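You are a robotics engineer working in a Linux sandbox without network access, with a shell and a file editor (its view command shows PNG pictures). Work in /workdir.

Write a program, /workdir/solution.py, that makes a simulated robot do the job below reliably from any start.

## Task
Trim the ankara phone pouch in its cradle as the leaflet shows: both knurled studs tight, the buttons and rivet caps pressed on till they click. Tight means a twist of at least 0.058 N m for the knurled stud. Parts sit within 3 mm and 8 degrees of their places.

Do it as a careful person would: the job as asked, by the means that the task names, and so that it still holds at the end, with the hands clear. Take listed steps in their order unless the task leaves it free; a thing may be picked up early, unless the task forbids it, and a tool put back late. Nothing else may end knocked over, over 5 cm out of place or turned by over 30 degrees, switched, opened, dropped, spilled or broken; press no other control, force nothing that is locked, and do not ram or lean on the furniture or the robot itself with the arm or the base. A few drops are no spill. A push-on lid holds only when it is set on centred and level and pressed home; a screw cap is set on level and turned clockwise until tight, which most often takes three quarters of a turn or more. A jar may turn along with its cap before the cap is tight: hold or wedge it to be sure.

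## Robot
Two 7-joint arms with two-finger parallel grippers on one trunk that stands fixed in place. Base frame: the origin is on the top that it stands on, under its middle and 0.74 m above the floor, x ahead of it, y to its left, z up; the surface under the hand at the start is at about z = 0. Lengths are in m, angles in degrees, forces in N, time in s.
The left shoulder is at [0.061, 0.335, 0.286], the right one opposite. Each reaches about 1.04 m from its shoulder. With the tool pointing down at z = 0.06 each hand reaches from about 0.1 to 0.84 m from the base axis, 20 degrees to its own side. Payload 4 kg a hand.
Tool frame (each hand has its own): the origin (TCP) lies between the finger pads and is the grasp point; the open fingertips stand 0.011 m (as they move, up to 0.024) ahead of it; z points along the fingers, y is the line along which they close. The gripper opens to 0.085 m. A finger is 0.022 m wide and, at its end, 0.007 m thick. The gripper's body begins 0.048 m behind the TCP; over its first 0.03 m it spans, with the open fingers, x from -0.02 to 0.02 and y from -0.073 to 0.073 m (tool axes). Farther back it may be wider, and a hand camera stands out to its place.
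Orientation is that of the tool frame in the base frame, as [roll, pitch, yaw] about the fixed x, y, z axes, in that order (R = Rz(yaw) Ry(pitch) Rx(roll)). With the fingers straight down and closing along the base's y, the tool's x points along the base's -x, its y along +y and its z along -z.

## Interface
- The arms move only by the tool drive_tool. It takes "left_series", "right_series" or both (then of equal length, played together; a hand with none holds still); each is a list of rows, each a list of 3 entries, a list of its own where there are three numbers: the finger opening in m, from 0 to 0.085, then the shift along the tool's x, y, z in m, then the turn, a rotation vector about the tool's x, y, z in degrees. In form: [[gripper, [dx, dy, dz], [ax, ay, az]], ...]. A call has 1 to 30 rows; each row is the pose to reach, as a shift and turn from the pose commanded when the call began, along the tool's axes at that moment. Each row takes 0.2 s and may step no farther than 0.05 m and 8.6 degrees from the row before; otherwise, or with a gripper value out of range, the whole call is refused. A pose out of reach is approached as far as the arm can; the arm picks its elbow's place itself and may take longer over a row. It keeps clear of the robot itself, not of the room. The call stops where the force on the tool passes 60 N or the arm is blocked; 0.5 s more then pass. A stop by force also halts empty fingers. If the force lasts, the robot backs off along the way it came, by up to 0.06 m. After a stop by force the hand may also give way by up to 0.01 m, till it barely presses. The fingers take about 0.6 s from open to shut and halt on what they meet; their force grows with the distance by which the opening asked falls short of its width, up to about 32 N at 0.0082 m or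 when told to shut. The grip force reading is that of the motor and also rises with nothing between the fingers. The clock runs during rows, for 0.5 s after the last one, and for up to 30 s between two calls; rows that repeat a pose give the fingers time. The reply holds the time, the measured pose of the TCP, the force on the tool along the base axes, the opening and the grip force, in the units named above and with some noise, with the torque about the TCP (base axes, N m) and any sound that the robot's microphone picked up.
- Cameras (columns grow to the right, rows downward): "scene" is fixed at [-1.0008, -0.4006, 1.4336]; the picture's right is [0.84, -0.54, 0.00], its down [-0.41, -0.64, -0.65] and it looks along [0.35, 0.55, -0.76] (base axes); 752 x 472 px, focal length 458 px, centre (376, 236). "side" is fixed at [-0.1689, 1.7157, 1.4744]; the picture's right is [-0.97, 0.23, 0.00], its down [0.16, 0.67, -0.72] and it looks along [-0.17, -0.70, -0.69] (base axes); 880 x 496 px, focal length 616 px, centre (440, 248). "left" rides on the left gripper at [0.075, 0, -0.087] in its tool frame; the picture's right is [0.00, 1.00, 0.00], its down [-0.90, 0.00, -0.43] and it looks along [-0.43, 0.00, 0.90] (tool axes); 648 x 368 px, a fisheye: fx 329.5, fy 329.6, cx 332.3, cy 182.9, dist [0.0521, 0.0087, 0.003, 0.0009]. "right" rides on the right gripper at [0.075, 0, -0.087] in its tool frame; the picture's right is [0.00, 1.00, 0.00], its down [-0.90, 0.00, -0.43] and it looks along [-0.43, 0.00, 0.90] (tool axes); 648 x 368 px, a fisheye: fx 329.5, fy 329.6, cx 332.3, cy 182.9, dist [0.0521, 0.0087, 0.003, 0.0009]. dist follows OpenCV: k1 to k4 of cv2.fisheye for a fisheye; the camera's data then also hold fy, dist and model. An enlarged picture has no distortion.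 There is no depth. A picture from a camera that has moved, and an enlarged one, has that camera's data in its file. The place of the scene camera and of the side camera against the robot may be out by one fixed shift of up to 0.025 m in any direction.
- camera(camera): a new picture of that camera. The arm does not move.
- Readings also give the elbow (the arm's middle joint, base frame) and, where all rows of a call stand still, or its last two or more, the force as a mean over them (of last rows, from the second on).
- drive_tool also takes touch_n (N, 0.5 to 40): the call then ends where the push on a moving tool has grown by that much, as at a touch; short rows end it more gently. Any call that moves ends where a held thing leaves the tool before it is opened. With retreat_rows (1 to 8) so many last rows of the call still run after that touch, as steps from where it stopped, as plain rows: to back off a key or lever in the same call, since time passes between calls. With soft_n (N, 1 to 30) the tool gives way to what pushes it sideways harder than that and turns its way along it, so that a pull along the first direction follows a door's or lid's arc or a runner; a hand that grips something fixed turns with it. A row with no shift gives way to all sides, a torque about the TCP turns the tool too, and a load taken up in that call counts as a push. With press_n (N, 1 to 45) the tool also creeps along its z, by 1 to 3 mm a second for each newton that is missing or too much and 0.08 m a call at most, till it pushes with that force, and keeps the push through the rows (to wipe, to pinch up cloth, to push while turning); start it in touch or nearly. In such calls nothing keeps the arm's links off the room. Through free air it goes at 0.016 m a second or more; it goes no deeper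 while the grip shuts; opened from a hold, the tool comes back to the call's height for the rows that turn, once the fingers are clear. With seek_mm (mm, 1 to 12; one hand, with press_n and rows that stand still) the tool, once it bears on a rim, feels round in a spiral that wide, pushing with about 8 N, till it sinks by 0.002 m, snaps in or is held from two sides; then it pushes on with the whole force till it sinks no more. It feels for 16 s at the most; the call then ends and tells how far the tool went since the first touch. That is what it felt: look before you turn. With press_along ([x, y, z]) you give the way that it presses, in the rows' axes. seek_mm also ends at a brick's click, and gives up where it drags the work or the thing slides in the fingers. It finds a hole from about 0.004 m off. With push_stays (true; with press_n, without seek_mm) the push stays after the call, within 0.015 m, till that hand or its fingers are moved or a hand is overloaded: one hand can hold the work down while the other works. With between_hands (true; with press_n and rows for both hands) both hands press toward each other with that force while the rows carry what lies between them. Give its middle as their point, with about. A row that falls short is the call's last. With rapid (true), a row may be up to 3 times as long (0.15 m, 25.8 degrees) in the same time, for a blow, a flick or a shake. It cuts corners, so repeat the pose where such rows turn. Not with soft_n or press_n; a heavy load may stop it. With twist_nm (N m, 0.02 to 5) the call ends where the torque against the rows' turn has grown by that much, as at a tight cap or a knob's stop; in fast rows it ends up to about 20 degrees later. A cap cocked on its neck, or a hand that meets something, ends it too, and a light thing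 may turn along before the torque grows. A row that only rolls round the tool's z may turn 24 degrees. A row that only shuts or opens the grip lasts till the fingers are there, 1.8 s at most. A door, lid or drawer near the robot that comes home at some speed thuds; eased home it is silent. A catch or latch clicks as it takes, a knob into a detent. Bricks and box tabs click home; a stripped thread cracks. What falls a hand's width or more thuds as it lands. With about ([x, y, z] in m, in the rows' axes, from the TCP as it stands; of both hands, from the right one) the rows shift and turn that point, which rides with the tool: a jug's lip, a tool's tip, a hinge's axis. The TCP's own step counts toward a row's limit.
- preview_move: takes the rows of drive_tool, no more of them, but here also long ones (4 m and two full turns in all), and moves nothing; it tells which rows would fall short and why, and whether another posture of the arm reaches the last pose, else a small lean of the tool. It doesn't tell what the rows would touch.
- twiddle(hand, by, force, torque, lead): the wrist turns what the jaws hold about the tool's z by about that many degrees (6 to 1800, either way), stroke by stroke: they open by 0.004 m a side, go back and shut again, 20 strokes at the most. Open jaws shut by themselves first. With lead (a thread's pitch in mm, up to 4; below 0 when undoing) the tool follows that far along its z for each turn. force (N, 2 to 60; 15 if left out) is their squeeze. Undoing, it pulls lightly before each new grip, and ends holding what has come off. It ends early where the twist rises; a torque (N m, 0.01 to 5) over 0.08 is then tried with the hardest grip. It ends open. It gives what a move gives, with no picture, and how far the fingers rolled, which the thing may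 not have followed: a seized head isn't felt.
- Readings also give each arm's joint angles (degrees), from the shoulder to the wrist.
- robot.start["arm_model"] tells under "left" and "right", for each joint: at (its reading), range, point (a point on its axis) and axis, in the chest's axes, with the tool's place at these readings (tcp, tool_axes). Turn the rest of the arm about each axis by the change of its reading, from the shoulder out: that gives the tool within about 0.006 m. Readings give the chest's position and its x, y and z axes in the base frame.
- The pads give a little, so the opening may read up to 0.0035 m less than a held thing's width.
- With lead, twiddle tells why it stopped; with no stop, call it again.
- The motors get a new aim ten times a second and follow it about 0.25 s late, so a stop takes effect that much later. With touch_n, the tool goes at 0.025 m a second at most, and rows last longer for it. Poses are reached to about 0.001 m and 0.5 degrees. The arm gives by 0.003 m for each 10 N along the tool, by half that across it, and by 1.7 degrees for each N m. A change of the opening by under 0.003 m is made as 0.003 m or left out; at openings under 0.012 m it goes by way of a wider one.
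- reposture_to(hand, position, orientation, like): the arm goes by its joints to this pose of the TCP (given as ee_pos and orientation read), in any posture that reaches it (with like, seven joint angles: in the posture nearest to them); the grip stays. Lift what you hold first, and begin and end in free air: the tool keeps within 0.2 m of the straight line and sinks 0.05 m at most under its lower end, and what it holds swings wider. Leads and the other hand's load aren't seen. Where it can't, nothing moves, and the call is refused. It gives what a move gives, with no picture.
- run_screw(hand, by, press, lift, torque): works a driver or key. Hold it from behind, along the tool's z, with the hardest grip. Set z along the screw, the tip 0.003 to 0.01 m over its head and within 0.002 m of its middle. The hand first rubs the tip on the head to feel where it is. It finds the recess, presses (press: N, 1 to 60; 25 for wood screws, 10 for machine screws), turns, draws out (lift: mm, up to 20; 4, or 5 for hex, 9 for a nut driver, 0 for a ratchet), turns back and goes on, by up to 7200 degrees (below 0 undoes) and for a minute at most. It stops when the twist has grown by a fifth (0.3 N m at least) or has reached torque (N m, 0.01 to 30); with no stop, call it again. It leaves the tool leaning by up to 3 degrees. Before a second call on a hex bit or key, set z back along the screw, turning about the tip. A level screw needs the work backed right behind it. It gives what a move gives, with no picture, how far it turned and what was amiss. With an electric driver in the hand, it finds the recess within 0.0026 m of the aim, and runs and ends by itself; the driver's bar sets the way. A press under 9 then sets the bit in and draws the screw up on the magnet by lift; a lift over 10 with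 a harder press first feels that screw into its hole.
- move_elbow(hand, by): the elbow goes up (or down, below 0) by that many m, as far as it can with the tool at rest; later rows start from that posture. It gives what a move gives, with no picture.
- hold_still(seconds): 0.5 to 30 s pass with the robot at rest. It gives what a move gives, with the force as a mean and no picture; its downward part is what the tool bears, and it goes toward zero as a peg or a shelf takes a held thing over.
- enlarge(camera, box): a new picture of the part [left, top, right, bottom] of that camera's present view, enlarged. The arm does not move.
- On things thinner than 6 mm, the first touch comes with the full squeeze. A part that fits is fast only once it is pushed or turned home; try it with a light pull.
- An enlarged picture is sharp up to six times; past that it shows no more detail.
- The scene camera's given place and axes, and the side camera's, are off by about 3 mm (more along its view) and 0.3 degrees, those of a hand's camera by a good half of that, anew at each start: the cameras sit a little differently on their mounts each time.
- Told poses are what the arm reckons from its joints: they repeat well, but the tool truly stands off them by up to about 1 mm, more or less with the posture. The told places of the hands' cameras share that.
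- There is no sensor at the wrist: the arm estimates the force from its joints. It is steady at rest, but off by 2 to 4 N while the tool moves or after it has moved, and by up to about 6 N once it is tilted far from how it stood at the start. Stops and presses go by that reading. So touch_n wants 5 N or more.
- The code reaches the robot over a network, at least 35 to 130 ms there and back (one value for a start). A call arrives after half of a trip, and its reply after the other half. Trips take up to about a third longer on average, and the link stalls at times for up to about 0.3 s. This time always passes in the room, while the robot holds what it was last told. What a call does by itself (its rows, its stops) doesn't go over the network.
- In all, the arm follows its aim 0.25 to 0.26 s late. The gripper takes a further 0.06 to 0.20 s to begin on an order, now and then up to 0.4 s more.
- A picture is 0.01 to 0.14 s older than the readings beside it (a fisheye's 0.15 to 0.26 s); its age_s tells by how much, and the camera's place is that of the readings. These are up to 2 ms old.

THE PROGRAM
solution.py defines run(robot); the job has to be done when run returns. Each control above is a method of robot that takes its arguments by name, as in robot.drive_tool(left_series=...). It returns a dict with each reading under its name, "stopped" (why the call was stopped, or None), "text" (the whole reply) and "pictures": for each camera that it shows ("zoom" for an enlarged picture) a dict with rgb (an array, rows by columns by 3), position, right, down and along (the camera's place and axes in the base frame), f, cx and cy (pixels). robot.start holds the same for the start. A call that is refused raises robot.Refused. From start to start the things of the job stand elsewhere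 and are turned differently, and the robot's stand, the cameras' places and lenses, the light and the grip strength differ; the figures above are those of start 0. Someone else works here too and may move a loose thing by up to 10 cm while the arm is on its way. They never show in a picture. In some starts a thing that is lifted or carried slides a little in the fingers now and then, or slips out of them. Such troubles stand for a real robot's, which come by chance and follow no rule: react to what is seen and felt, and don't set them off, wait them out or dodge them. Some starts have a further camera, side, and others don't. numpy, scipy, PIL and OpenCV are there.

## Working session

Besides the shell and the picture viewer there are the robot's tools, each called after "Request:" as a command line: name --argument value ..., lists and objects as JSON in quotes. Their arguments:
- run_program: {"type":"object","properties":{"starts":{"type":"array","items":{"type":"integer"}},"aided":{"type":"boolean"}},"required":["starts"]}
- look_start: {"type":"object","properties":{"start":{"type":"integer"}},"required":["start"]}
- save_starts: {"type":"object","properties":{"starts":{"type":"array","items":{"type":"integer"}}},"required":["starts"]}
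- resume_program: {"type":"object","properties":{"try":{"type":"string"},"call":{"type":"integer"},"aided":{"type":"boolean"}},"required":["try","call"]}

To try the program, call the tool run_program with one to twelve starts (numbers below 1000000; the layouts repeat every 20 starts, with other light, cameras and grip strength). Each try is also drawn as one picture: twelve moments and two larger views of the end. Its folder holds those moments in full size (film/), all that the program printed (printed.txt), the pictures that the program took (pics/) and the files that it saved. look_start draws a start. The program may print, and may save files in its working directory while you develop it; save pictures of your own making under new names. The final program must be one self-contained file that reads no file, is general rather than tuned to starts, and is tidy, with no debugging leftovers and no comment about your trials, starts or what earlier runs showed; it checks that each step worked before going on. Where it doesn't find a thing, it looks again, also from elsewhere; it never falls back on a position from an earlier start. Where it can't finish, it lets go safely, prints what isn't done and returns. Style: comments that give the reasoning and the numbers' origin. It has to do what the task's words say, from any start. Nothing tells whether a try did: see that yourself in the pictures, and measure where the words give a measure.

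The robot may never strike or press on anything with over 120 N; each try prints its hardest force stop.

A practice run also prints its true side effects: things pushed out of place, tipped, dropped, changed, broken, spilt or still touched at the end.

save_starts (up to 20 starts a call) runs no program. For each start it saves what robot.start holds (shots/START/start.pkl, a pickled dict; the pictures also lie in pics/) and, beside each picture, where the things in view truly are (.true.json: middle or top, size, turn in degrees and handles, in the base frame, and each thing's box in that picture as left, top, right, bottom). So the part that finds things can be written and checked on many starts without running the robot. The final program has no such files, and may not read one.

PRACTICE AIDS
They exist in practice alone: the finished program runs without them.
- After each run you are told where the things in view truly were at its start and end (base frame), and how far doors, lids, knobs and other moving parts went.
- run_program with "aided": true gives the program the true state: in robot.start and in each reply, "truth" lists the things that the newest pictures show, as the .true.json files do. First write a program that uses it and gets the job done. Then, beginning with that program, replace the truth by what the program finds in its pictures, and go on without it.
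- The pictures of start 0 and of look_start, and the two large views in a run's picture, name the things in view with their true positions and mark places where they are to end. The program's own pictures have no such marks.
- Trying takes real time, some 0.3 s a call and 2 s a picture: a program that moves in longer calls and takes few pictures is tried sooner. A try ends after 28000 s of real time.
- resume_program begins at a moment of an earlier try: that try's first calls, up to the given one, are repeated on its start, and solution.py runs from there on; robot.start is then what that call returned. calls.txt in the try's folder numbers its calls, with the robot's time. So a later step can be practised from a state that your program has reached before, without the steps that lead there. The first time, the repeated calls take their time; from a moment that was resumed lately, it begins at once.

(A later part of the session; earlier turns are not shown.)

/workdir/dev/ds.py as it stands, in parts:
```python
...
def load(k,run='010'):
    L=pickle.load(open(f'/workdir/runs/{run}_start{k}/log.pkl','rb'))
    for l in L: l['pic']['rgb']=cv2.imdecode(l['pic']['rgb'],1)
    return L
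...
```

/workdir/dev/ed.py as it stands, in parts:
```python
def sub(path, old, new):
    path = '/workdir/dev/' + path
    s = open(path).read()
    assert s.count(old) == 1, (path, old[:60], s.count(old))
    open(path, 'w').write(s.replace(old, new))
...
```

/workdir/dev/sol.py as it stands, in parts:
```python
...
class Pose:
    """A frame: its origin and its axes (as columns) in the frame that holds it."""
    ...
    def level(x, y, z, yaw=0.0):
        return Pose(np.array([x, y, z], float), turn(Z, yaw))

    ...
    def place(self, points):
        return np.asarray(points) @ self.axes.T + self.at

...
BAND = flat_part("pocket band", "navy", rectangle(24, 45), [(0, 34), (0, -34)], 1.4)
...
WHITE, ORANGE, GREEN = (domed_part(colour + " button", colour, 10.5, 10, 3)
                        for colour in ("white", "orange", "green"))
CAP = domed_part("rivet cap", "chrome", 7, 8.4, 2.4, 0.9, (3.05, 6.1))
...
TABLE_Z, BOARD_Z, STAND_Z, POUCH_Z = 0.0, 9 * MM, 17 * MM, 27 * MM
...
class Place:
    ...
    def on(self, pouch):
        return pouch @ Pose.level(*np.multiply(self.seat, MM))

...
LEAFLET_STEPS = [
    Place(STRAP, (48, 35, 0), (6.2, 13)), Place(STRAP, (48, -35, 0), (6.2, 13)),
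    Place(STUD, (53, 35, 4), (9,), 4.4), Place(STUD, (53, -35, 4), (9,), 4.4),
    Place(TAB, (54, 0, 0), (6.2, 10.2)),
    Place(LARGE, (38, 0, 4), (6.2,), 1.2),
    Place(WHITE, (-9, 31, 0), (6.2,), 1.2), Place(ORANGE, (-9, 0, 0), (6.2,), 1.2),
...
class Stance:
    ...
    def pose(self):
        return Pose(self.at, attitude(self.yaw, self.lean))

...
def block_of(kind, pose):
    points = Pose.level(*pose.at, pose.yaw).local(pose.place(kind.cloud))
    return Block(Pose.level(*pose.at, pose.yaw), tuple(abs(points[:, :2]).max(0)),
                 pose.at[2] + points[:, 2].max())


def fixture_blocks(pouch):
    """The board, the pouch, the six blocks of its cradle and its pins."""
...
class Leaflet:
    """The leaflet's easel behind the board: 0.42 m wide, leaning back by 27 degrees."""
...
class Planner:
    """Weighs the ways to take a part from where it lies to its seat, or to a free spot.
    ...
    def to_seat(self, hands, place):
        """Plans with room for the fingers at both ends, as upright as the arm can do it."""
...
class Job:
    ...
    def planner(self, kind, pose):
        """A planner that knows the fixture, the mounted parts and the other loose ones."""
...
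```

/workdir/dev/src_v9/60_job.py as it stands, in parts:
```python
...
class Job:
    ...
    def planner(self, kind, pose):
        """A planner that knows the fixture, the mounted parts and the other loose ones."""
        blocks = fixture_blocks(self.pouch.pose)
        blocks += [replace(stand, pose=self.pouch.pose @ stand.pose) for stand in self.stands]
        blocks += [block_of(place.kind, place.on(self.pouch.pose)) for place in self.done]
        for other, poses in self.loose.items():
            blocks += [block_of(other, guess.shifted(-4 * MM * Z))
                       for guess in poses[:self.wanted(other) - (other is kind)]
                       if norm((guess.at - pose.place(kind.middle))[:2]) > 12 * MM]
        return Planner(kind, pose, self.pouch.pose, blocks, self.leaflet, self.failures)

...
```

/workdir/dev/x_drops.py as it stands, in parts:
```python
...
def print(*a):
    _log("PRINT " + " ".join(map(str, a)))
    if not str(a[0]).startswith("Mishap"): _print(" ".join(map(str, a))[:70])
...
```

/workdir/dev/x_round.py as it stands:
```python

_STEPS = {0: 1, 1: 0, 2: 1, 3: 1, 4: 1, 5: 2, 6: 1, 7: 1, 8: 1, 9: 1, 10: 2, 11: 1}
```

Request:
run_program --starts '[46,47,48,49,50,51,55,64]'

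```text
start 46: the program ran to its end; ended at 1071 s after 572 calls; force stops 0; side effects: none; picture: runs/024_start46/film.png
truly, at the start (base frame, m): dotted pocket band middle [0.377, 0.34, 0.019], turned -90.0 degrees; yellow closing tab middle [0.287, -0.041, 0.019], turned -90.0 degrees; strap loop middle [0.362, -0.024, 0.019], turned -90.0 degrees; strap loop middle [0.362, -0.119, 0.019], turned -90.0 degrees; knurled stud middle [0.412, 0.039, 0.015], turned 61.0 degrees; rivet cap middle [0.407, 0.415, 0.021], turned -90.0 degrees; rivet cap middle [0.352, 0.415, 0.021], turned -90.0 degrees; large button middle [0.287, -0.115, 0.023], turned -90.0 degrees; green covered button middle [0.272, 0.36, 0.022], turned -90.0 degrees; orange covered button middle [0.272, 0.415, 0.022], turned -90.0 degrees; white covered button middle [0.272, 0.305, 0.022], turned -90.0 degrees; stiffened phone pouch middle [0.302, 0.15, 0.025], turned -90.0 degrees; pouch work board middle [0.342, 0.15, 0.01], turned -90.0 degrees; pouch leaflet middle [0.624, 0.192, 0.133], turned -92.0 degrees; folded green pouch middle [0.26, 0.75, 0.009], turned -86.0 degrees
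truly, at the end (base frame, m): dotted pocket band middle [0.303, 0.207, 0.029], turned -90.0 degrees; yellow closing tab middle [0.303, 0.095, 0.029], turned -90.0 degrees; strap loop middle [0.338, 0.092, 0.029], turned -90.0 degrees; strap loop middle [0.268, 0.091, 0.029], turned -90.0 degrees; knurled stud middle [0.338, 0.096, 0.037], turned 50.0 degrees; knurled stud middle [0.268, 0.096, 0.037], turned -38.0 degrees; rivet cap middle [0.268, 0.207, 0.035], turned -88.0 degrees; rivet cap middle [0.336, 0.207, 0.035], turned -90.0 degrees; large button middle [0.303, 0.111, 0.037], turned -90.0 degrees; green covered button middle [0.272, 0.158, 0.032], turned -90.0 degrees; orange covered button middle [0.303, 0.158, 0.032], turned -91.0 degrees; white covered button middle [0.334, 0.158, 0.032], turned -90.0 degrees; folded green pouch middle [0.26, 0.75, 0.009], turned -86.0 degrees; folded orange pouch middle [0.16, 0.715, 0.009], turned -96.0 degrees; coiled strap middle [0.06, 0.731, 0.009], turned 90.0 degrees; pink mailer right lid wing middle [0.283, 0.943, 0.002], turned to 0.0 degrees (shut 90.0, open 0.0)
truly, parts that move: pink mailer right lid wing turns from 90 (shut) to 0 (open) degrees: 0 at the start, 0 to 0 on the way, 0 at the end
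The pouch is trimmed.

start 47: the program ran to its end; ended at 1048 s after 573 calls; force stops 0; side effects: none; picture: runs/024_start47/film.png
truly, at the start (base frame, m): dotted pocket band middle [0.377, 0.44, 0.019], turned -90.0 degrees; yellow closing tab middle [0.287, 0.059, 0.019], turned -90.0 degrees; strap loop middle [0.362, 0.076, 0.019], turned -90.0 degrees; strap loop middle [0.362, -0.019, 0.019], turned -90.0 degrees; knurled stud middle [0.403, -0.117, 0.006], turned -88.0 degrees; knurled stud middle [0.428, 0.113, 0.015], turned 85.0 degrees; rivet cap middle [0.407, 0.515, 0.021], turned -90.0 degrees; rivet cap middle [0.352, 0.515, 0.021], turned -90.0 degrees; large button middle [0.287, -0.015, 0.023], turned -90.0 degrees; green covered button middle [0.272, 0.46, 0.022], turned -90.0 degrees; orange covered button middle [0.272, 0.515, 0.022], turned -90.0 degrees; white covered button middle [0.272, 0.405, 0.022], turned -90.0 degrees; stiffened phone pouch middle [0.302, 0.25, 0.025], turned -90.0 degrees; pouch work board middle [0.342, 0.25, 0.01], turned -90.0 degrees; pouch leaflet middle [0.608, 0.258, 0.133], turned -92.0 degrees; folded green pouch middle [0.26, 0.85, 0.009], turned -86.0 degrees
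truly, at the end (base frame, m): dotted pocket band middle [0.302, 0.309, 0.029], turned -90.0 degrees; yellow closing tab middle [0.302, 0.196, 0.029], turned -90.0 degrees; strap loop middle [0.338, 0.194, 0.029], turned -89.0 degrees; strap loop middle [0.268, 0.193, 0.029], turned -89.0 degrees; knurled stud middle [0.268, 0.198, 0.037], turned -103.0 degrees; knurled stud middle [0.338, 0.198, 0.037], turned 63.0 degrees; rivet cap middle [0.268, 0.309, 0.035], turned -92.0 degrees; rivet cap middle [0.336, 0.309, 0.035], turned -91.0 degrees; large button middle [0.303, 0.213, 0.037], turned -90.0 degrees; green covered button middle [0.272, 0.26, 0.032], turned -91.0 degrees; orange covered button middle [0.303, 0.26, 0.032], turned -90.0 degrees; white covered button middle [0.334, 0.26, 0.032], turned -90.0 degrees; folded green pouch middle [0.26, 0.85, 0.009], turned -86.0 degrees; folded orange pouch middle [0.16, 0.815, 0.009], turned -96.0 degrees
The pouch is trimmed.

start 48: the program ran to its end; ended at 1104 s after 554 calls; force stops 0; side effects: none; picture: runs/024_start48/film.png
truly, at the start (base frame, m): dotted pocket band middle [0.377, 0.44, 0.019], turned -90.0 degrees; yellow closing tab middle [0.287, 0.059, 0.019], turned -90.0 degrees; strap loop middle [0.362, 0.076, 0.019], turned -90.0 degrees; strap loop middle [0.362, -0.019, 0.019], turned -90.0 degrees; knurled stud middle [0.41, 0.145, 0.015], turned -8.0 degrees; knurled stud middle [0.184, 0.033, 0.006], turned -14.0 degrees; rivet cap middle [0.407, 0.515, 0.021], turned -90.0 degrees; rivet cap middle [0.352, 0.515, 0.021], turned -90.0 degrees; large button middle [0.287, -0.015, 0.023], turned -90.0 degrees; green covered button middle [0.272,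 0.46, 0.022], turned -90.0 degrees; orange covered button middle [0.272, 0.515, 0.022], turned -90.0 degrees; white covered button middle [0.272, 0.405, 0.022], turned -90.0 degrees; stiffened phone pouch middle [0.302, 0.25, 0.025], turned -90.0 degrees; pouch work board middle [0.342, 0.25, 0.01], turned -90.0 degrees; pouch leaflet middle [0.598, 0.34, 0.133], turned -88.0 degrees
truly, at the end (base frame, m): dotted pocket band middle [0.303, 0.31, 0.029], turned -90.0 degrees; yellow closing tab middle [0.303, 0.198, 0.029], turned -89.0 degrees; strap loop middle [0.338, 0.194, 0.029], turned -90.0 degrees; strap loop middle [0.268, 0.194, 0.029], turned -90.0 degrees; knurled stud middle [0.338, 0.199, 0.037], turned -25.0 degrees; knurled stud middle [0.268, 0.198, 0.037], turned -39.0 degrees; rivet cap middle [0.269, 0.309, 0.035], turned -89.0 degrees; rivet cap middle [0.337, 0.31, 0.035], turned -90.0 degrees; large button middle [0.303, 0.214, 0.037], turned -90.0 degrees; green covered button middle [0.272, 0.261, 0.032], turned -77.0 degrees; orange covered button middle [0.303, 0.261, 0.032], turned -90.0 degrees; white covered button middle [0.334, 0.261, 0.032], turned -91.0 degrees; folded green pouch middle [0.26, 0.85, 0.009], turned -86.0 degrees; folded orange pouch middle [0.16, 0.815, 0.009], turned -96.0 degrees; pouch leaflet middle [0.598, 0.34, 0.133], turned -88.0 degrees
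The pouch is trimmed.

start 49: the program ran to its end; ended at 1133 s after 623 calls; force stops 0; side effects: none; picture: runs/024_start49/film.png
truly, at the start (base frame, m): dotted pocket band middle [0.377, 0.44, 0.019], turned -90.0 degrees; yellow closing tab middle [0.287, 0.059, 0.019], turned -90.0 degrees; strap loop middle [0.362, 0.076, 0.019], turned -90.0 degrees; strap loop middle [0.362, -0.019, 0.019], turned -90.0 degrees; knurled stud middle [0.321, -0.12, 0.006], turned -83.0 degrees; knurled stud middle [0.234, -0.017, 0.015], turned 10.0 degrees; rivet cap middle [0.407, 0.515, 0.021], turned -90.0 degrees; rivet cap middle [0.352, 0.515, 0.021], turned -90.0 degrees; large button middle [0.287, -0.015, 0.023], turned -90.0 degrees; green covered button middle [0.272, 0.46, 0.022], turned -90.0 degrees; orange covered button middle [0.272, 0.515, 0.022], turned -90.0 degrees; white covered button middle [0.272, 0.405, 0.022], turned -90.0 degrees; pouch leaflet middle [0.605, 0.296, 0.133], turned -92.0 degrees; stiffened phone pouch middle [0.302, 0.25, 0.025], turned -90.0 degrees; pouch work board middle [0.342, 0.25, 0.01], turned -90.0 degrees
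truly, at the end (base frame, m): dotted pocket band middle [0.302, 0.309, 0.029], turned -90.0 degrees; yellow closing tab middle [0.303, 0.197, 0.029], turned -90.0 degrees; strap loop middle [0.338, 0.194, 0.029], turned -90.0 degrees; strap loop middle [0.268, 0.194, 0.029], turned -90.0 degrees; knurled stud middle [0.268, 0.198, 0.037], turned -99.0 degrees; knurled stud middle [0.338, 0.199, 0.037], turned 139.0 degrees; rivet cap middle [0.269, 0.309, 0.035], turned -90.0 degrees; rivet cap middle [0.337, 0.31, 0.035], turned -90.0 degrees; large button middle [0.303, 0.213, 0.037], turned -90.0 degrees; green covered button middle [0.272, 0.26, 0.032], turned -89.0 degrees; orange covered button middle [0.303, 0.26, 0.032], turned -90.0 degrees; white covered button middle [0.334, 0.261, 0.032], turned -90.0 degrees; folded green pouch middle [0.26, 0.85, 0.009], turned -86.0 degrees; folded orange pouch middle [0.16, 0.815, 0.009], turned -96.0 degrees
The pouch is trimmed.

start 50: the program ran to its end; ended at 1030 s after 580 calls; force stops 0; side effects: none; picture: runs/024_start50/film.png
truly, at the start (base frame, m): dotted pocket band middle [0.377, 0.34, 0.019], turned -90.0 degrees; yellow closing tab middle [0.287, -0.041, 0.019], turned -90.0 degrees; strap loop middle [0.362, -0.024, 0.019], turned -90.0 degrees; strap loop middle [0.362, -0.119, 0.019], turned -90.0 degrees; knurled stud middle [0.4, -0.14, 0.015], turned -103.0 degrees; knurled stud middle [0.241, -0.138, 0.015], turned -63.0 degrees; rivet cap middle [0.407, 0.415, 0.021], turned -90.0 degrees; rivet cap middle [0.352, 0.415, 0.021], turned -90.0 degrees; large button middle [0.287, -0.115, 0.023], turned -90.0 degrees; green covered button middle [0.272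, 0.36, 0.022], turned -90.0 degrees; orange covered button middle [0.272, 0.415, 0.022], turned -90.0 degrees; white covered button middle [0.272, 0.305, 0.022], turned -90.0 degrees; stiffened phone pouch middle [0.302, 0.15, 0.025], turned -90.0 degrees; pouch work board middle [0.342, 0.15, 0.01], turned -90.0 degrees; pouch leaflet middle [0.6, 0.2, 0.133], turned -88.0 degrees; folded green pouch middle [0.26, 0.75, 0.009], turned -86.0 degrees
truly, at the end (base frame, m): dotted pocket band middle [0.303, 0.209, 0.029], turned -90.0 degrees; yellow closing tab middle [0.304, 0.097, 0.029], turned -91.0 degrees; strap loop middle [0.339, 0.095, 0.029], turned -90.0 degrees; strap loop middle [0.269, 0.093, 0.029], turned -89.0 degrees; knurled stud middle [0.269, 0.098, 0.037], turned -130.0 degrees; knurled stud middle [0.339, 0.098, 0.037], turned -84.0 degrees; rivet cap middle [0.269, 0.209, 0.035], turned -87.0 degrees; rivet cap middle [0.337, 0.209, 0.035], turned -90.0 degrees; large button middle [0.303, 0.113, 0.037], turned -90.0 degrees; green covered button middle [0.272, 0.16, 0.032], turned -90.0 degrees; orange covered button middle [0.303, 0.16, 0.032], turned -89.0 degrees; white covered button middle [0.334, 0.16, 0.032], turned -90.0 degrees; folded green pouch middle [0.26, 0.75, 0.009], turned -86.0 degrees; folded orange pouch middle [0.16, 0.715, 0.009], turned -96.0 degrees; coiled strap middle [0.06, 0.731, 0.009], turned 90.0 degrees; pink mailer right lid wing middle [0.283, 0.943, 0.002], turned to 0.0 degrees (shut 90.0, open 0.0)
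truly, parts that move: pink mailer right lid wing turns from 90 (shut) to 0 (open) degrees: 0 at the start, 0 to 0 on the way, 0 at the end
The pouch is trimmed.

start 51: the program ran to its end; ended at 1140 s after 601 calls; force stops 0; side effects: none; picture: runs/024_start51/film.png
truly, at the start (base frame, m): dotted pocket band middle [0.327, 0.34, 0.019], turned -90.0 degrees; yellow closing tab middle [0.237, -0.041, 0.019], turned -90.0 degrees; strap loop middle [0.312, -0.024, 0.019], turned -90.0 degrees; strap loop middle [0.312, -0.119, 0.019], turned -90.0 degrees; knurled stud middle [0.445, 0.025, 0.006], turned -28.0 degrees; knurled stud middle [0.11, -0.017, 0.006], turned -147.0 degrees; rivet cap middle [0.357, 0.415, 0.021], turned -90.0 degrees; rivet cap middle [0.302, 0.415, 0.021], turned -90.0 degrees; large button middle [0.237, -0.115, 0.023], turned -90.0 degrees; green covered button middle [0.222, 0.36, 0.022], turned -90.0 degrees; orange covered button middle [0.222, 0.415, 0.022], turned -90.0 degrees; white covered button middle [0.222, 0.305, 0.022], turned -90.0 degrees; pouch leaflet middle [0.565, 0.15, 0.133], turned -90.0 degrees; pouch work board middle [0.292, 0.15, 0.01], turned -90.0 degrees; stiffened phone pouch middle [0.252, 0.15, 0.025], turned -90.0 degrees; folded green pouch middle [0.21, 0.75, 0.009], turned -86.0 degrees
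truly, at the end (base frame, m): dotted pocket band middle [0.253, 0.21, 0.029], turned -90.0 degrees; yellow closing tab middle [0.253, 0.098, 0.029], turned -89.0 degrees; strap loop middle [0.288, 0.096, 0.029], turned -90.0 degrees; strap loop middle [0.218, 0.095, 0.029], turned -88.0 degrees; knurled stud middle [0.218, 0.099, 0.037], turned -111.0 degrees; knurled stud middle [0.288, 0.099, 0.037], turned -161.0 degrees; rivet cap middle [0.219, 0.21, 0.035], turned -90.0 degrees; rivet cap middle [0.287, 0.21, 0.035], turned -90.0 degrees; large button middle [0.253, 0.114, 0.037], turned -91.0 degrees; green covered button middle [0.222, 0.161, 0.032], turned -90.0 degrees; orange covered button middle [0.253, 0.161, 0.032], turned -129.0 degrees; white covered button middle [0.284, 0.161, 0.032], turned -90.0 degrees; folded green pouch middle [0.21, 0.75, 0.009], turned -86.0 degrees; folded orange pouch middle [0.11, 0.715, 0.009], turned -96.0 degrees
The pouch is trimmed.

start 55: the program ran to its end; ended at 1142 s after 612 calls; force stops 0; side effects: none; picture: runs/024_start55/film.png
truly, at the start (base frame, m): dotted pocket band middle [0.377, 0.39, 0.019], turned -90.0 degrees; yellow closing tab middle [0.287, 0.009, 0.019], turned -90.0 degrees; strap loop middle [0.362, 0.026, 0.019], turned -90.0 degrees; strap loop middle [0.362, -0.069, 0.019], turned -90.0 degrees; knurled stud middle [0.186, -0.045, 0.006], turned -70.0 degrees; knurled stud middle [0.425, 0.105, 0.015], turned -157.0 degrees; rivet cap middle [0.407, 0.465, 0.021], turned -90.0 degrees; rivet cap middle [0.352, 0.465, 0.021], turned -90.0 degrees; large button middle [0.287, -0.065, 0.023], turned -90.0 degrees; green covered button middle [0.272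, 0.41, 0.022], turned -90.0 degrees; orange covered button middle [0.272, 0.465, 0.022], turned -90.0 degrees; white covered button middle [0.272, 0.355, 0.022], turned -90.0 degrees; pouch leaflet middle [0.61, 0.234, 0.133], turned -86.0 degrees; pouch work board middle [0.342, 0.2, 0.01], turned -90.0 degrees; stiffened phone pouch middle [0.302, 0.2, 0.025], turned -90.0 degrees
truly, at the end (base frame, m): dotted pocket band middle [0.303, 0.259, 0.029], turned -89.0 degrees; yellow closing tab middle [0.304, 0.147, 0.029], turned -90.0 degrees; strap loop middle [0.338, 0.145, 0.029], turned -89.0 degrees; strap loop middle [0.268, 0.144, 0.029], turned -91.0 degrees; knurled stud middle [0.269, 0.148, 0.037], turned -170.0 degrees; knurled stud middle [0.339, 0.148, 0.037], turned -173.0 degrees; rivet cap middle [0.269, 0.259, 0.035], turned -90.0 degrees; rivet cap middle [0.337, 0.259, 0.035], turned -90.0 degrees; large button middle [0.304, 0.163, 0.037], turned -90.0 degrees; green covered button middle [0.272, 0.21, 0.032], turned -90.0 degrees; orange covered button middle [0.303, 0.21, 0.032], turned -90.0 degrees; white covered button middle [0.334, 0.21, 0.032], turned -89.0 degrees; folded green pouch middle [0.26, 0.8, 0.009], turned -86.0 degrees; folded orange pouch middle [0.16, 0.765, 0.009], turned -96.0 degrees; coiled strap middle [0.06, 0.781, 0.009], turned 90.0 degrees
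The pouch is trimmed.

start 64: the program ran to its end; ended at 1143 s after 584 calls; force stops 0; side effects: none; picture: runs/024_start64/film.png
truly, at the start (base frame, m): dotted pocket band middle [0.327, 0.39, 0.019], turned -90.0 degrees; yellow closing tab middle [0.237, 0.009, 0.019], turned -90.0 degrees; strap loop middle [0.312, 0.026, 0.019], turned -90.0 degrees; strap loop middle [0.312, -0.069, 0.019], turned -90.0 degrees; knurled stud middle [0.176, -0.193, 0.006], turned 97.0 degrees; knurled stud middle [0.146, 0.152, 0.006], turned 167.0 degrees; rivet cap middle [0.357, 0.465, 0.021], turned -90.0 degrees; rivet cap middle [0.302, 0.465, 0.021], turned -90.0 degrees; large button middle [0.237, -0.065, 0.023], turned -90.0 degrees; green covered button middle [0.222, 0.41, 0.022], turned -90.0 degrees; orange covered button middle [0.222, 0.465, 0.022], turned -90.0 degrees; white covered button middle [0.222, 0.355, 0.022], turned -90.0 degrees; pouch leaflet middle [0.543, 0.251, 0.133], turned -90.0 degrees; pouch work board middle [0.292, 0.2, 0.01], turned -90.0 degrees; stiffened phone pouch middle [0.252, 0.2, 0.025], turned -90.0 degrees; folded green pouch middle [0.21, 0.8, 0.009], turned -86.0 degrees
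truly, at the end (base frame, m): dotted pocket band middle [0.251, 0.26, 0.029], turned -90.0 degrees; yellow closing tab middle [0.251, 0.147, 0.029], turned -91.0 degrees; strap loop middle [0.286, 0.144, 0.029], turned -90.0 degrees; strap loop middle [0.216, 0.144, 0.029], turned -90.0 degrees; knurled stud middle [0.216, 0.148, 0.037], turned 152.0 degrees; knurled stud middle [0.286, 0.149, 0.037], turned 141.0 degrees; rivet cap middle [0.217, 0.259, 0.035], turned -91.0 degrees; rivet cap middle [0.285, 0.26, 0.035], turned -90.0 degrees; large button middle [0.251, 0.163, 0.037], turned -90.0 degrees; green covered button middle [0.22, 0.21, 0.032], turned -90.0 degrees; orange covered button middle [0.251, 0.21, 0.032], turned -90.0 degrees; white covered button middle [0.282, 0.211, 0.032], turned -89.0 degrees; folded green pouch middle [0.21, 0.8, 0.009], turned -86.0 degrees; folded orange pouch middle [0.11, 0.765, 0.009], turned -96.0 degrees
The pouch is trimmed.
```

```bash
cd /workdir
for s in 46 47 48 49 50 51 55 64; do f=runs/024_start$s/trace.txt; echo "$s snaps $(grep -ac 'heard=snap' $f) other-sounds $(grep -a 'heard=' $f | grep -av 'heard=None\|heard=snap' | wc -l) torque-stops $(grep -a twiddle $f | grep -ac 'twist at the wrist rose') press45 $(grep -ac "'press_n': 45" $f) lowerFalse $(grep -a ' lower ' $f | grep -ac False) sits $(grep -a ' sits ' $f | grep -ao 'q=[0-9.,]*' | sed 's/.*[=,]//' | tr '\n' ' ')"; done
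for k in "48 green" "51 orange"; do set -- $k; f=runs/024_start$1/trace.txt; n=$(grep -an "> fit  $2" $f | head -1 | cut -d: -f1); sed -n "$((n+2)),$((n+26))p" $f | grep -av "locate\|inspect\|draw_out" | cut -c1-150 | head -16; echo; done
```

```text
46 snaps 6 other-sounds 0 torque-stops 4 press45 0 lowerFalse 0 sits 0.67 0.66 0.99 0.97 0.97 0.81 0.79 0.69 
47 snaps 6 other-sounds 0 torque-stops 4 press45 0 lowerFalse 1 sits 0.66 0.70 0.99 0.95 0.95 0.91 0.70 0.64 
48 snaps 6 other-sounds 0 torque-stops 4 press45 0 lowerFalse 0 sits 0.71 0.66 1.00 0.97 0.95 0.92 0.87 0.82 
49 snaps 6 other-sounds 0 torque-stops 4 press45 0 lowerFalse 0 sits 0.63 0.71 0.99 0.96 0.96 0.92 0.87 0.81 
50 snaps 6 other-sounds 0 torque-stops 4 press45 1 lowerFalse 0 sits 0.71 0.67 0.98 0.95 0.97 0.85 0.85 0.73 
51 snaps 6 other-sounds 0 torque-stops 4 press45 1 lowerFalse 0 sits 0.69 0.68 0.98 0.96 0.98 0.88 0.87 0.84 
55 snaps 6 other-sounds 0 torque-stops 4 press45 0 lowerFalse 0 sits 0.70 0.63 0.99 0.95 0.92 0.93 0.81 0.84 
64 snaps 6 other-sounds 0 torque-stops 4 press45 0 lowerFalse 0 sits 0.69 0.67 0.99 0.95 0.96 0.89 0.81 0.73 
 400   897   measure [V,V] [V,V] green [273.0, 458.5, 21.0] -> P(270.7,460.4,17.0 y0.0 t0.0) cpu2.9 q=0.80,0.68
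 401   897  choose  plans2980 -> Plan(2.0 left S(272.7,460.4,41.2 y-180 l-6) S(273.3,258.0,51.2 y-179 l-6) a0)
 401   897  > grip  Plan(2.0 left S(272.7,460.4,41.2 y-180 l-6) S(273.3,258.0,51.2 y-179 l-6) a0) green P(270.7,460.4,17.0 y0.0 t0.0)
 403   902   refit  L green P(270.7,460.4,17.0 y0.0 t0.0) 0.0045 -> P(271.4,460.3,17.0 y0.0 t0.0) q=1.00
 408   908   hold L -> None at [271.4, 460.4, 17.0] mount [2.2, -0.0, -0.4] gap 20.7 F 15 W [-0.6, -1.4, 0.0] held [0.2, -0.0, 19.3]
 409   908   refit  L green P(271.4,460.4,17.0 y-0.0 t0.0) 0.0025 -> P(271.0,460.3,17.0 y-0.0 t0.0) q=1.00
 410   910  > set_down  L green-31 S(273.3,258.0,51.2 y-179 l-6)
 411   914   hold L -> None at [269.4, 258.0, 36.6] mount [2.2, -0.1, -0.4] gap 20.5 F 14 W [1.3, 0.3, -0.5] held [-0.2, -0.0, 19.3]
 413   914   refit  L green P(269.4,258.0,36.6 y1.0 t0.1) 0.0025 -> P(269.0,258.0,36.6 y1.0 t0.1) q=0.97
 419   919    settle l [-0.5, -0.6, -4.2] [-0.3, 0.5, -3.1] [-0.1, -0.5, -1.8] [-0.7, 0.2, -0.5] [0.7, 0.2, -0.3] [-0.7, 0.2, 0.7]
 420   920    hold L -> None at [271.7, 259.1, 31.8] mount [2.2, -0.1, -0.4] gap 20.5 F 15 W [0.9, -0.5, -0.3] held [-0.6, 0.0, 19.4]
 421   922    hold L -> None at [270.9, 259.8, 30.3] mount [2.2, -0.1, -0.4] gap 20.5 F 14 W [-0.2, -2.6, 0.0] held [-0.6, 0.0, 19.4]
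 422   923    hold L -> None at [271.1, 259.7, 27.9] mount [2.2, -0.1, -0.4] gap 20.5 F 14 W [-2.4, -2.4, 3.5] held [-0.6, 0.0, 19.4]
 422   923   lower  L green-31 [271.4, 259.6, 27.1] -> True
 429   934  sits  R green-31 -> True q=0.92
 429   934  > fasten  R green-31

 378   831   measure [V,V] [V,V] orange [221.5, 414.0, 21.0] -> P(220.9,415.2,17.0 y0.0 t0.0) cpu3.0 q=0.58,0.53
 380   839   preview: right hand would fall short: row 3, 4, 5, 6, 7 (row 3: the arm would meet the other arm; short by 0.023 m and 2.0 degrees; anoth
 381   839   preview: right hand would fall short: row 4, 5, 6 (row 4: the arm would meet the other arm; short by 0.002 m and 4.0 degrees; another pos
 382   839   preview: right hand would fall short: row 3, 4, 5, 6, 7, 8 (row 3: the arm would meet the other arm; short by 0.055 m and 4.0 degrees; an
 383   839  choose  plans7124 -> Plan(14.9 right S(218.1,404.9,40.5 y-105 l30) S(356.4,16.2,69.6 y-145 l30) a0 BENCH)
 383   839  > grip  Plan(14.9 right S(218.1,404.9,40.5 y-105 l30) S(356.4,16.2,69.6 y-145 l30) a0 BENCH) orange P(220.9,415.2,17.0 y0.0 t0.0)
 385   845   refit  R orange P(220.9,415.2,17.0 y0.0 t0.0) 0.0045 -> P(222.2,415.6,17.0 y0.0 t0.0) q=1.00
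 391   850   settle r [1.0, -0.3, 0.1] [0.1, -0.8, 0.1] [0.3, 0.8, 0.4] [-0.7, -0.1, -0.7] [0.3, -0.9, 0.6] [0.2, 0.6, -0.4]
 393   854   hold R -> None at [222.2, 415.6, 17.0] mount [-0.9, -0.2, 3.2] gap 20.4 F 19 W [1.6, 1.2, 1.7] held [0.6, -0.0, 21.6]
 394   855  > lay_down  R S(356.4,16.2,69.6 y-145 l30)
 405   880   measure [V,V] [V,V] orange [365.6, 23.4, 17.6] -> P(363.5,23.2,9.0 y0.0 t0.0) cpu2.9 q=0.84,0.83
 406   880  choose  plans11100 -> Plan(0.0 left S(363.5,23.2,34.5 y-165 l0) S(252.0,160.3,52.2 y-164 l0) a0)
 406   880  > grip  Plan(0.0 left S(363.5,23.2,34.5 y-165 l0) S(252.0,160.3,52.2 y-164 l0) a0) orange P(363.5,23.2,9.0 y0.0 t0.0)
 408   887   refit  L orange P(363.5,23.2,9.0 y0.0 t0.0) 0.0045 -> P(363.2,23.1,9.0 y0.0 t0.0) q=1.00
 417   896   hold L -> None at [363.2, 23.1, 9.0] mount [0.6, -2.2, 2.5] gap 20.8 F 19 W [2.7, 0.7, 2.0] held [0.5, 0.0, 20.5]
 418   896   refit  L orange P(363.2,23.1,9.0 y0.0 t0.0) 0.0025 -> P(363.2,22.8,9.0 y0.0 t0.0) q=0.91
```

```bash
cd /workdir; grep -a "loose \|locate" runs/024_start51/trace.txt | awk '$1<380' | grep -a "loose green\|loose rivet\|loose pocket" | cut -c1-120; grep -a locate runs/024_start51/trace.txt | awk '$1<380' | tail -1; cat > /tmp/t51.py <<'EOF'
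import sys,time,pickle,types; sys.path.insert(0,'/workdir/dev')
from sol import *
R=types.SimpleNamespace(start=pickle.load(open('/workdir/shots/11/start.pkl','rb')))
job=Job(R); job.pouch=types.SimpleNamespace(pose=Pose.level(.2525,.151,.027,-89.5))
job.leaflet=Leaflet.__new__(Leaflet); job.leaflet.foot=Pose.level(.50,.15,0)
job.done=LEAFLET_STEPS[:7]
job.loose={GREEN:[Pose.level(.222,.36,.021)],CAP:[Pose.level(.302,.415,.021),Pose.level(.357,.415,.021)],BAND:[Pose.level(.327,.34,.021,-90)]}
for x in (.2209,.222):
    pl=job.planner(ORANGE,Pose.level(x,.4152,.017))
    ps=sorted(pl.to_seat(job.hands,LEAFLET_STEPS[7]),key=lambda p:p.cost)
    print(x,[ "%.1f %s y%.0f>%.0f l%.0f a%.0f"%(p.cost,p.hand.side[0],p.pick.yaw,p.drop.yaw,p.pick.lean,p.aside*1e3) for p in ps[:7]])
EOF
python3 /tmp/t51.py; grep -a "choose.*" runs/01[78]_start11/trace.txt | sed -n 8p | cut -c1-170
```

```text
  32    25   loose pocket (326,339) (272,-114) (308,-27) (347,-102) (197,-126)
  32    25   loose green (221,360)
  32    25   loose rivet (302,413) (356,414) (191,191) (193,108) (193,78)
 363   810  locate True P(252.1,151.3,26.7 y-89.1 t0.0) 868/1203
0.2209 ['6.3 l y-165>-164 l-18 a-4', '6.3 l y-180>-180 l-18 a-4', '6.3 l y-150>-150 l-18 a-4', '6.3 l y-195>-194 l-18 a-4', '10.0 r y-135>-180 l18 a4', '10.1 r y-120>-180 l18 a4', '10.1 r y-105>-180 l18 a4']
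0.222 ['6.3 l y-165>-164 l-18 a-4', '6.3 l y-180>-180 l-18 a-4', '6.3 l y-150>-150 l-18 a-4', '6.3 l y-195>-194 l-18 a-4', '10.0 r y-135>-180 l18 a4', '10.1 r y-120>-180 l18 a4', '10.1 r y-105>-180 l18 a4']
```

```bash
cd /workdir; python3 - <<'EOF'
import pickle,glob,numpy as np,math,re
for d in sorted(glob.glob('runs/02[34]_start*')):
    s=pickle.load(open(d+'/state.pkl','rb')); at,ax=s['foot']
    print(d[5:],np.round(at[:2],3),round(math.degrees(math.atan2(ax[1,0],ax[0,0]))),end=' | ')
EOF
echo; grep -a "choose" runs/024_start51/trace.txt | cut -c1-150; awk '$1>=370 && $1<=384' runs/024_start51/calls.txt | cut -c1-110 | head -20
```

```text
023_start40 [0.524 0.126] 1 | 023_start41 [0.514 0.117] 4 | 023_start42 [0.513 0.157] 1 | 023_start43 [0.508 0.153] -4 | 023_start44 [0.448 0.247] 1 | 023_start45 [0.512 0.198] -2 | 024_start46 [0.528 0.2  ] -2 | 024_start47 [0.511 0.262] -2 | 024_start48 [0.504 0.334] 2 | 024_start49 [0.508 0.3  ] -2 | 024_start50 [0.502 0.198] 2 | 024_start51 [0.467 0.147] 0 | 024_start55 [0.511 0.23 ] 4 | 024_start64 [0.446 0.244] 1 | 
  57    71  choose  plans20 -> Plan(0.0 right S(312.7,-12.5,41.3 y-90 l0) S(287.5,104.6,51.3 y-90 l0) a0)
  86   103  choose  plans20 -> Plan(0.0 right S(312.1,-107.1,41.3 y-90 l0) S(216.7,105.0,51.1 y-90 l0) a0)
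 115   151  choose  plans9540 -> Plan(0.0 right S(108.8,-18.0,26.5 y-135 l0) S(287.0,97.0,56.9 y-135 l0) a0)
 185   417  choose  plans2660 -> Plan(0.8 right S(443.4,23.7,26.5 y-15 l0) S(217.2,97.1,57.3 y-75 l0) a0)
 269   687  choose  plans15 -> Plan(0.0 left S(237.6,-41.4,33.9 y-180 l0) S(252.2,96.2,43.7 y-180 l0) a0)
 302   732  choose  plans9220 -> Plan(0.0 left S(237.4,-115.4,40.9 y-165 l0) S(250.7,113.5,54.9 y-164 l0) a0)
 338   782  choose  plans5160 -> Plan(0.0 right S(220.4,305.4,41.3 y-135 l0) S(281.3,160.3,51.6 y-134 l0) a0)
 383   839  choose  plans7124 -> Plan(14.9 right S(218.1,404.9,40.5 y-105 l30) S(356.4,16.2,69.6 y-145 l30) a0 BENCH)
 406   880  choose  plans11100 -> Plan(0.0 left S(363.5,23.2,34.5 y-165 l0) S(252.0,160.3,52.2 y-164 l0) a0)
 449   935  choose  plans2840 -> Plan(1.5 right S(218.8,359.8,41.2 y-165 l6) S(217.9,159.5,51.1 y-164 l6) a0)
 488   985  choose  plans13 -> Plan(6.4 left S(327.7,340.5,38.3 y-180 l-6) S(254.1,209.2,48.2 y-179 l-6) a0)
 525  1033  choose  plans4140 -> Plan(1.3 left S(304.5,416.5,41.5 y-165 l0) S(290.3,210.6,55.7 y-164 l0) a4)
 560  1074  choose  plans9560 -> Plan(3.5 left S(360.1,415.0,41.0 y-180 l-12) S(220.8,208.9,55.5 y-179 l-12) a0)
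370 819.8 s drive_tool
371 820.8 s drive_tool
372 822.2 s drive_tool
373 826.0 s drive_tool
374 826.1 s preview_move
375 829.5 s drive_tool
376 829.6 s enlarge
377 831.4 s drive_tool
378 831.5 s enlarge
379 839.2 s drive_tool
380 839.3 s preview_move
381 839.4 s preview_move
382 839.5 s preview_move
383 839.5 s preview_move
384 845.3 s drive_tool
```

Request:
save_starts --starts '[51]'

```text
shots/51: start.pkl, pics/000_scene.true.json, pics/000_right.true.json, pics/000_left.true.json, pics/000_side.true.json
```

```bash
cd /workdir; sed -i 's#shots/11/#shots/51/#; s/Pose.level(.50,.15,0)/Pose.level(.467,.147,0)/; s/Pose.level(.2525,.151,.027,-89.5)/Pose.level(.2521,.1513,.0267,-89.1)/' /tmp/t51.py; echo 'print(job.left.shoulder, len(ps))' >> /tmp/t51.py; python3 /tmp/t51.py; awk '$1>=338 && $1<=379' runs/024_start51/trace.txt | grep -a "locate\|inspect  ->\|draw" | cut -c1-120
```

```text
0.2209 ['26.8 l y-165>-164 l-18 a-4', '26.8 l y-180>-179 l-18 a-4', '26.8 l y-150>-149 l-18 a-4', '26.8 l y-195>-194 l-18 a-4', '27.3 l y-135>-134 l-18 a-4', '28.3 r y-105>-149 l12 a0', '28.4 r y-105>-164 l12 a0']
0.222 ['26.8 l y-165>-164 l-18 a-4', '26.8 l y-180>-179 l-18 a-4', '26.8 l y-150>-149 l-18 a-4', '26.8 l y-195>-194 l-18 a-4', '27.3 l y-135>-134 l-18 a-4', '28.3 r y-105>-149 l12 a0', '28.4 r y-105>-164 l12 a0']
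[0.059  0.3353 0.286 ] 2420
 352   800   locate True P(252.2,151.2,27.2 y-89.0 t0.0) 770/986
 363   810  locate True P(252.1,151.3,26.7 y-89.1 t0.0) 868/1203
 378   831  inspect  -> P(220.9,415.2,17.0 y0.0 t0.0)
 378   831  draw_out  orange P(220.9,415.2,17.0 y0.0 t0.0) -> False
```

```bash
cd /workdir; python3 - <<'EOF'
import sys; sys.path.insert(0,'/workdir/dev')
from ed import *
J='src/60_job.py'
sub(J,'''        blocks = fixture_blocks(self.pouch.pose)
        blocks += [replace(stand, pose=self.pouch.pose @ stand.pose) for stand in self.stands]
        blocks += [block_of(place.kind, place.on(self.pouch.pose)) for place in self.done]
''','''        # The fixture's heights count from the table, so the seats' heights have to as well.
        pouch = Pose.level(*self.pouch.pose.at[:2], POUCH_Z, self.pouch.pose.yaw)
        blocks = fixture_blocks(pouch)
        blocks += [replace(stand, pose=pouch @ stand.pose) for stand in self.stands]
        blocks += [block_of(place.kind, place.on(pouch)) for place in self.done]
''')
sub(J,'return Planner(kind, pose, self.pouch.pose, blocks,','return Planner(kind, pose, pouch, blocks,')
EOF
bash dev/build.sh; python3 /tmp/t51.py | cut -c1-120; python3 dev/t_nom.py | cut -c1-230
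rm -rf dev/src_v10; cp -r dev/src dev/src_v10
bash dev/build.sh "dev/trace.py dev/x_drops.py dev/x_round.py"
```

```text
0.2209 ['6.3 l y-165>-164 l-18 a-4', '6.3 l y-180>-179 l-18 a-4', '6.3 l y-150>-149 l-18 a-4', '6.3 l y-195>-194 l-18 a-
0.222 ['6.3 l y-165>-164 l-18 a-4', '6.3 l y-180>-179 l-18 a-4', '6.3 l y-150>-149 l-18 a-4', '6.3 l y-195>-194 l-18 a-4
[0.059  0.3353 0.286 ] 2420
0 lar 0.0 l y-165 l0>-165 a0 | whi 0.0 r y-135 l0>-135 a0 | ora 2.0 l y-165 l-6>-165 a0 | gre 2.8 r y-150 l6>-150 a-4 | poc 4.4 l y-180 l0>-180 a0 | riv 0.0 l y-165 l0>-165 a0 | riv 1.6 l y-105 l6>-105 a0
4 lar 0.0 l y-165 l0>-165 a0 | whi 1.5 r y-135 l6>-135 a0 | ora 4.8 l y-165 l-12>-165 a-4 | gre 6.3 l y-165 l-18>-165 a-4 | poc 7.9 l y-180 l-12>-180 a0 | riv 1.8 l y-90 l6>-90 a0 | riv 6.3 l y-165 l-18>-165 a-4
5 lar 0.0 l y-165 l0>-165 a0 | whi 1.5 r y-135 l6>-135 a0 | ora 2.0 l y-165 l-6>-165 a0 | gre 2.0 l y-165 l-6>-165 a0 | poc 6.4 l y-180 l-6>-180 a0 | riv 0.0 l y-165 l0>-165 a0 | riv 2.0 l y-180 l-6>-180 a0
7 lar 0.0 l y-165 l0>-165 a0 | whi 3.3 l y-165 l-6>-165 a4 | ora 1.3 l y-180 l0>-180 a4 | gre 2.0 l y-195 l-6>-195 a0 | poc 6.4 l y-180 l-6>-180 a0 | riv 0.0 l y-165 l0>-165 a0 | riv 3.5 l y-165 l-12>-165 a0
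11 lar 0.0 l y-165 l0>-165 a0 | whi 0.0 r y-135 l0>-135 a0 | ora 6.3 l y-165 l-18>-165 a-4 | gre 1.5 r y-165 l6>-165 a0 | poc 6.4 l y-180 l-6>-180 a0 | riv 0.0 l y-165 l0>-165 a0 | riv 3.5 l y-180 l-12>-180 a0
```

Request:
run_program --starts '[22,25,28,31]' --aided true

```text
start 22: the program ran to its end; ended at 2171 s after 1709 calls; force stops 0; side effects: none; picture: runs/026_start22/film.png
truly, at the start (base frame, m): dotted pocket band middle [0.377, 0.34, 0.019], turned -90.0 degrees; yellow closing tab middle [0.287, -0.041, 0.019], turned -90.0 degrees; strap loop middle [0.362, -0.024, 0.019], turned -90.0 degrees; strap loop middle [0.362, -0.119, 0.019], turned -90.0 degrees; knurled stud middle [0.449, -0.135, 0.015], turned -169.0 degrees; knurled stud middle [0.418, -0.16, 0.015], turned -165.0 degrees; rivet cap middle [0.407, 0.415, 0.021], turned -90.0 degrees; rivet cap middle [0.352, 0.415, 0.021], turned -90.0 degrees; large button middle [0.287, -0.115, 0.023], turned -90.0 degrees; green covered button middle [0.272, 0.36, 0.022], turned -90.0 degrees; orange covered button middle [0.272, 0.415, 0.022], turned -90.0 degrees; white covered button middle [0.272, 0.305, 0.022], turned -90.0 degrees; stiffened phone pouch middle [0.302, 0.15, 0.025], turned -90.0 degrees; pouch work board middle [0.342, 0.15, 0.01], turned -90.0 degrees; pouch leaflet middle [0.61, 0.159, 0.133], turned -89.0 degrees; folded green pouch middle [0.26, 0.75, 0.009], turned -86.0 degrees
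truly, at the end (base frame, m): dotted pocket band middle [0.3, 0.206, 0.038], turned -89.0 degrees; yellow closing tab middle [0.304, 0.098, 0.029], turned -90.0 degrees; strap loop middle [0.339, 0.094, 0.029], turned -90.0 degrees; strap loop middle [0.269, 0.095, 0.029], turned -90.0 degrees; knurled stud middle [0.339, 0.098, 0.041], turned -140.0 degrees; knurled stud middle [0.269, 0.099, 0.041], turned -159.0 degrees; rivet cap middle [0.407, 0.415, 0.021], turned -90.0 degrees; rivet cap middle [0.352, 0.415, 0.021], turned -90.0 degrees; large button middle [0.304, 0.114, 0.037], turned -138.0 degrees; green covered button middle [0.273, 0.161, 0.032], turned -127.0 degrees; orange covered button middle [0.304, 0.161, 0.032], turned 21.0 degrees; white covered button middle [0.335, 0.161, 0.032], turned -89.0 degrees; folded green pouch middle [0.26, 0.75, 0.009], turned -86.0 degrees; folded orange pouch middle [0.16, 0.715, 0.009], turned -96.0 degrees; coiled strap middle [0.061, 0.731, 0.009], turned 90.0 degrees; pink mailer right lid wing middle [0.283, 0.943, 0.002], turned to 0.0 degrees (shut 90.0, open 0.0)
truly, parts that move: pink mailer right lid wing turns from 90 (shut) to 0 (open) degrees: 0 at the start, 0 to 0 on the way, 0 at the end
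failed pocket0

start 25: the program ran to its end; ended at 2285 s after 1733 calls; force stops 0; side effects: none; picture: runs/026_start25/film.png
truly, at the start (base frame, m): dotted pocket band middle [0.377, 0.39, 0.019], turned -90.0 degrees; yellow closing tab middle [0.287, 0.009, 0.019], turned -90.0 degrees; strap loop middle [0.362, 0.026, 0.019], turned -90.0 degrees; strap loop middle [0.362, -0.069, 0.019], turned -90.0 degrees; knurled stud middle [0.134, 0.004, 0.006], turned -68.0 degrees; knurled stud middle [0.409, -0.101, 0.015], turned -65.0 degrees; rivet cap middle [0.407, 0.465, 0.021], turned -90.0 degrees; rivet cap middle [0.352, 0.465, 0.021], turned -90.0 degrees; large button middle [0.287, -0.065, 0.023], turned -90.0 degrees; green covered button middle [0.272, 0.41, 0.022], turned -90.0 degrees; orange covered button middle [0.272, 0.465, 0.022], turned -90.0 degrees; white covered button middle [0.272, 0.355, 0.022], turned -90.0 degrees; stiffened phone pouch middle [0.302, 0.2, 0.025], turned -90.0 degrees; pouch work board middle [0.342, 0.2, 0.01], turned -90.0 degrees; pouch leaflet middle [0.609, 0.196, 0.133], turned -92.0 degrees
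truly, at the end (base frame, m): dotted pocket band middle [0.304, 0.26, 0.029], turned -90.0 degrees; yellow closing tab middle [0.303, 0.147, 0.029], turned -90.0 degrees; strap loop middle [0.339, 0.144, 0.029], turned -89.0 degrees; strap loop middle [0.269, 0.144, 0.029], turned -89.0 degrees; knurled stud middle [0.338, 0.149, 0.041], turned -142.0 degrees; knurled stud middle [0.268, 0.148, 0.041], turned 83.0 degrees; rivet cap middle [0.337, 0.26, 0.035], turned -90.0 degrees; rivet cap middle [0.269, 0.259, 0.035], turned 114.0 degrees; large button middle [0.303, 0.164, 0.037], turned -165.0 degrees; green covered button middle [0.272, 0.21, 0.032], turned -166.0 degrees; orange covered button middle [0.303, 0.211, 0.032], turned -91.0 degrees; white covered button middle [0.334, 0.211, 0.032], turned -132.0 degrees; folded green pouch middle [0.26, 0.8, 0.009], turned -86.0 degrees; folded orange pouch middle [0.16, 0.765, 0.009], turned -96.0 degrees; coiled strap middle [0.061, 0.781, 0.009], turned 90.0 degrees

start 28: the program ran to its end; ended at 2472 s after 1737 calls; force stops 0; side effects: none; picture: runs/026_start28/film.png
truly, at the start (base frame, m): dotted pocket band middle [0.377, 0.44, 0.019], turned -90.0 degrees; yellow closing tab middle [0.287, 0.059, 0.019], turned -90.0 degrees; strap loop middle [0.362, 0.076, 0.019], turned -90.0 degrees; strap loop middle [0.362, -0.019, 0.019], turned -90.0 degrees; knurled stud middle [0.41, 0.145, 0.015], turned -8.0 degrees; knurled stud middle [0.184, 0.033, 0.006], turned -14.0 degrees; rivet cap middle [0.407, 0.515, 0.021], turned -90.0 degrees; rivet cap middle [0.352, 0.515, 0.021], turned -90.0 degrees; large button middle [0.287, -0.015, 0.023], turned -90.0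 degrees; green covered button middle [0.272, 0.46, 0.022], turned -90.0 degrees; orange covered button middle [0.272, 0.515, 0.022], turned -90.0 degrees; white covered button middle [0.272, 0.405, 0.022], turned -90.0 degrees; folded green pouch middle [0.26, 0.85, 0.009], turned -86.0 degrees; pouch leaflet middle [0.598, 0.34, 0.133], turned -88.0 degrees; stiffened phone pouch middle [0.302, 0.25, 0.025], turned -90.0 degrees; pouch work board middle [0.342, 0.25, 0.01], turned -90.0 degrees
truly, at the end (base frame, m): dotted pocket band middle [0.304, 0.31, 0.029], turned 90.0 degrees; yellow closing tab middle [0.304, 0.197, 0.029], turned -90.0 degrees; strap loop middle [0.338, 0.195, 0.029], turned -91.0 degrees; strap loop middle [0.268, 0.195, 0.029], turned -90.0 degrees; knurled stud middle [0.339, 0.198, 0.041], turned -117.0 degrees; knurled stud middle [0.269, 0.198, 0.041], turned -11.0 degrees; rivet cap middle [0.27, 0.309, 0.035], turned -91.0 degrees; rivet cap middle [0.338, 0.309, 0.035], turned -23.0 degrees; large button middle [0.304, 0.213, 0.037], turned -124.0 degrees; green covered button middle [0.273, 0.26, 0.032], turned -153.0 degrees; orange covered button middle [0.304, 0.26, 0.032], turned -62.0 degrees; white covered button middle [0.335, 0.26, 0.032], turned -48.0 degrees; folded green pouch middle [0.26, 0.85, 0.009], turned -86.0 degrees; folded orange pouch middle [0.16, 0.815, 0.009], turned -96.0 degrees; pouch leaflet middle [0.598, 0.34, 0.133], turned -88.0 degrees

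start 31: the program ran to its end; ended at 2044 s after 1504 calls; force stops 0; side effects: none; picture: runs/026_start31/film.png
truly, at the start (base frame, m): dotted pocket band middle [0.327, 0.34, 0.019], turned -90.0 degrees; yellow closing tab middle [0.237, -0.041, 0.019], turned -90.0 degrees; strap loop middle [0.312, -0.024, 0.019], turned -90.0 degrees; strap loop middle [0.312, -0.119, 0.019], turned -90.0 degrees; knurled stud middle [0.445, 0.025, 0.006], turned -28.0 degrees; knurled stud middle [0.11, -0.017, 0.006], turned -147.0 degrees; rivet cap middle [0.357, 0.415, 0.021], turned -90.0 degrees; rivet cap middle [0.302, 0.415, 0.021], turned -90.0 degrees; large button middle [0.237, -0.115, 0.023], turned -90.0 degrees; green covered button middle [0.222, 0.36, 0.022], turned -90.0 degrees; orange covered button middle [0.222, 0.415, 0.022], turned -90.0 degrees; white covered button middle [0.222, 0.305, 0.022], turned -90.0 degrees; pouch leaflet middle [0.565, 0.15, 0.133], turned -90.0 degrees; stiffened phone pouch middle [0.252, 0.15, 0.025], turned -90.0 degrees; pouch work board middle [0.292, 0.15, 0.01], turned -90.0 degrees
truly, at the end (base frame, m): dotted pocket band middle [0.289, 0.271, 0.017], turned -89.0 degrees; yellow closing tab middle [0.253, 0.096, 0.029], turned -90.0 degrees; strap loop middle [0.288, 0.094, 0.029], turned -90.0 degrees; strap loop middle [0.219, 0.093, 0.029], turned -90.0 degrees; knurled stud middle [0.219, 0.097, 0.041], turned -110.0 degrees; knurled stud middle [0.289, 0.098, 0.041], turned -163.0 degrees; rivet cap middle [0.357, 0.415, 0.021], turned -90.0 degrees; rivet cap middle [0.302, 0.415, 0.021], turned -90.0 degrees; large button middle [0.254, 0.113, 0.037], turned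 -34.0 degrees; green covered button middle [0.223, 0.159, 0.032], turned -165.0 degrees; orange covered button middle [0.254, 0.16, 0.032], turned 111.0 degrees; white covered button middle [0.285, 0.16, 0.032], turned -103.0 degrees; folded green pouch middle [0.21, 0.75, 0.009], turned -86.0 degrees; folded orange pouch middle [0.11, 0.715, 0.009], turned -96.0 degrees
failed pocket0
```

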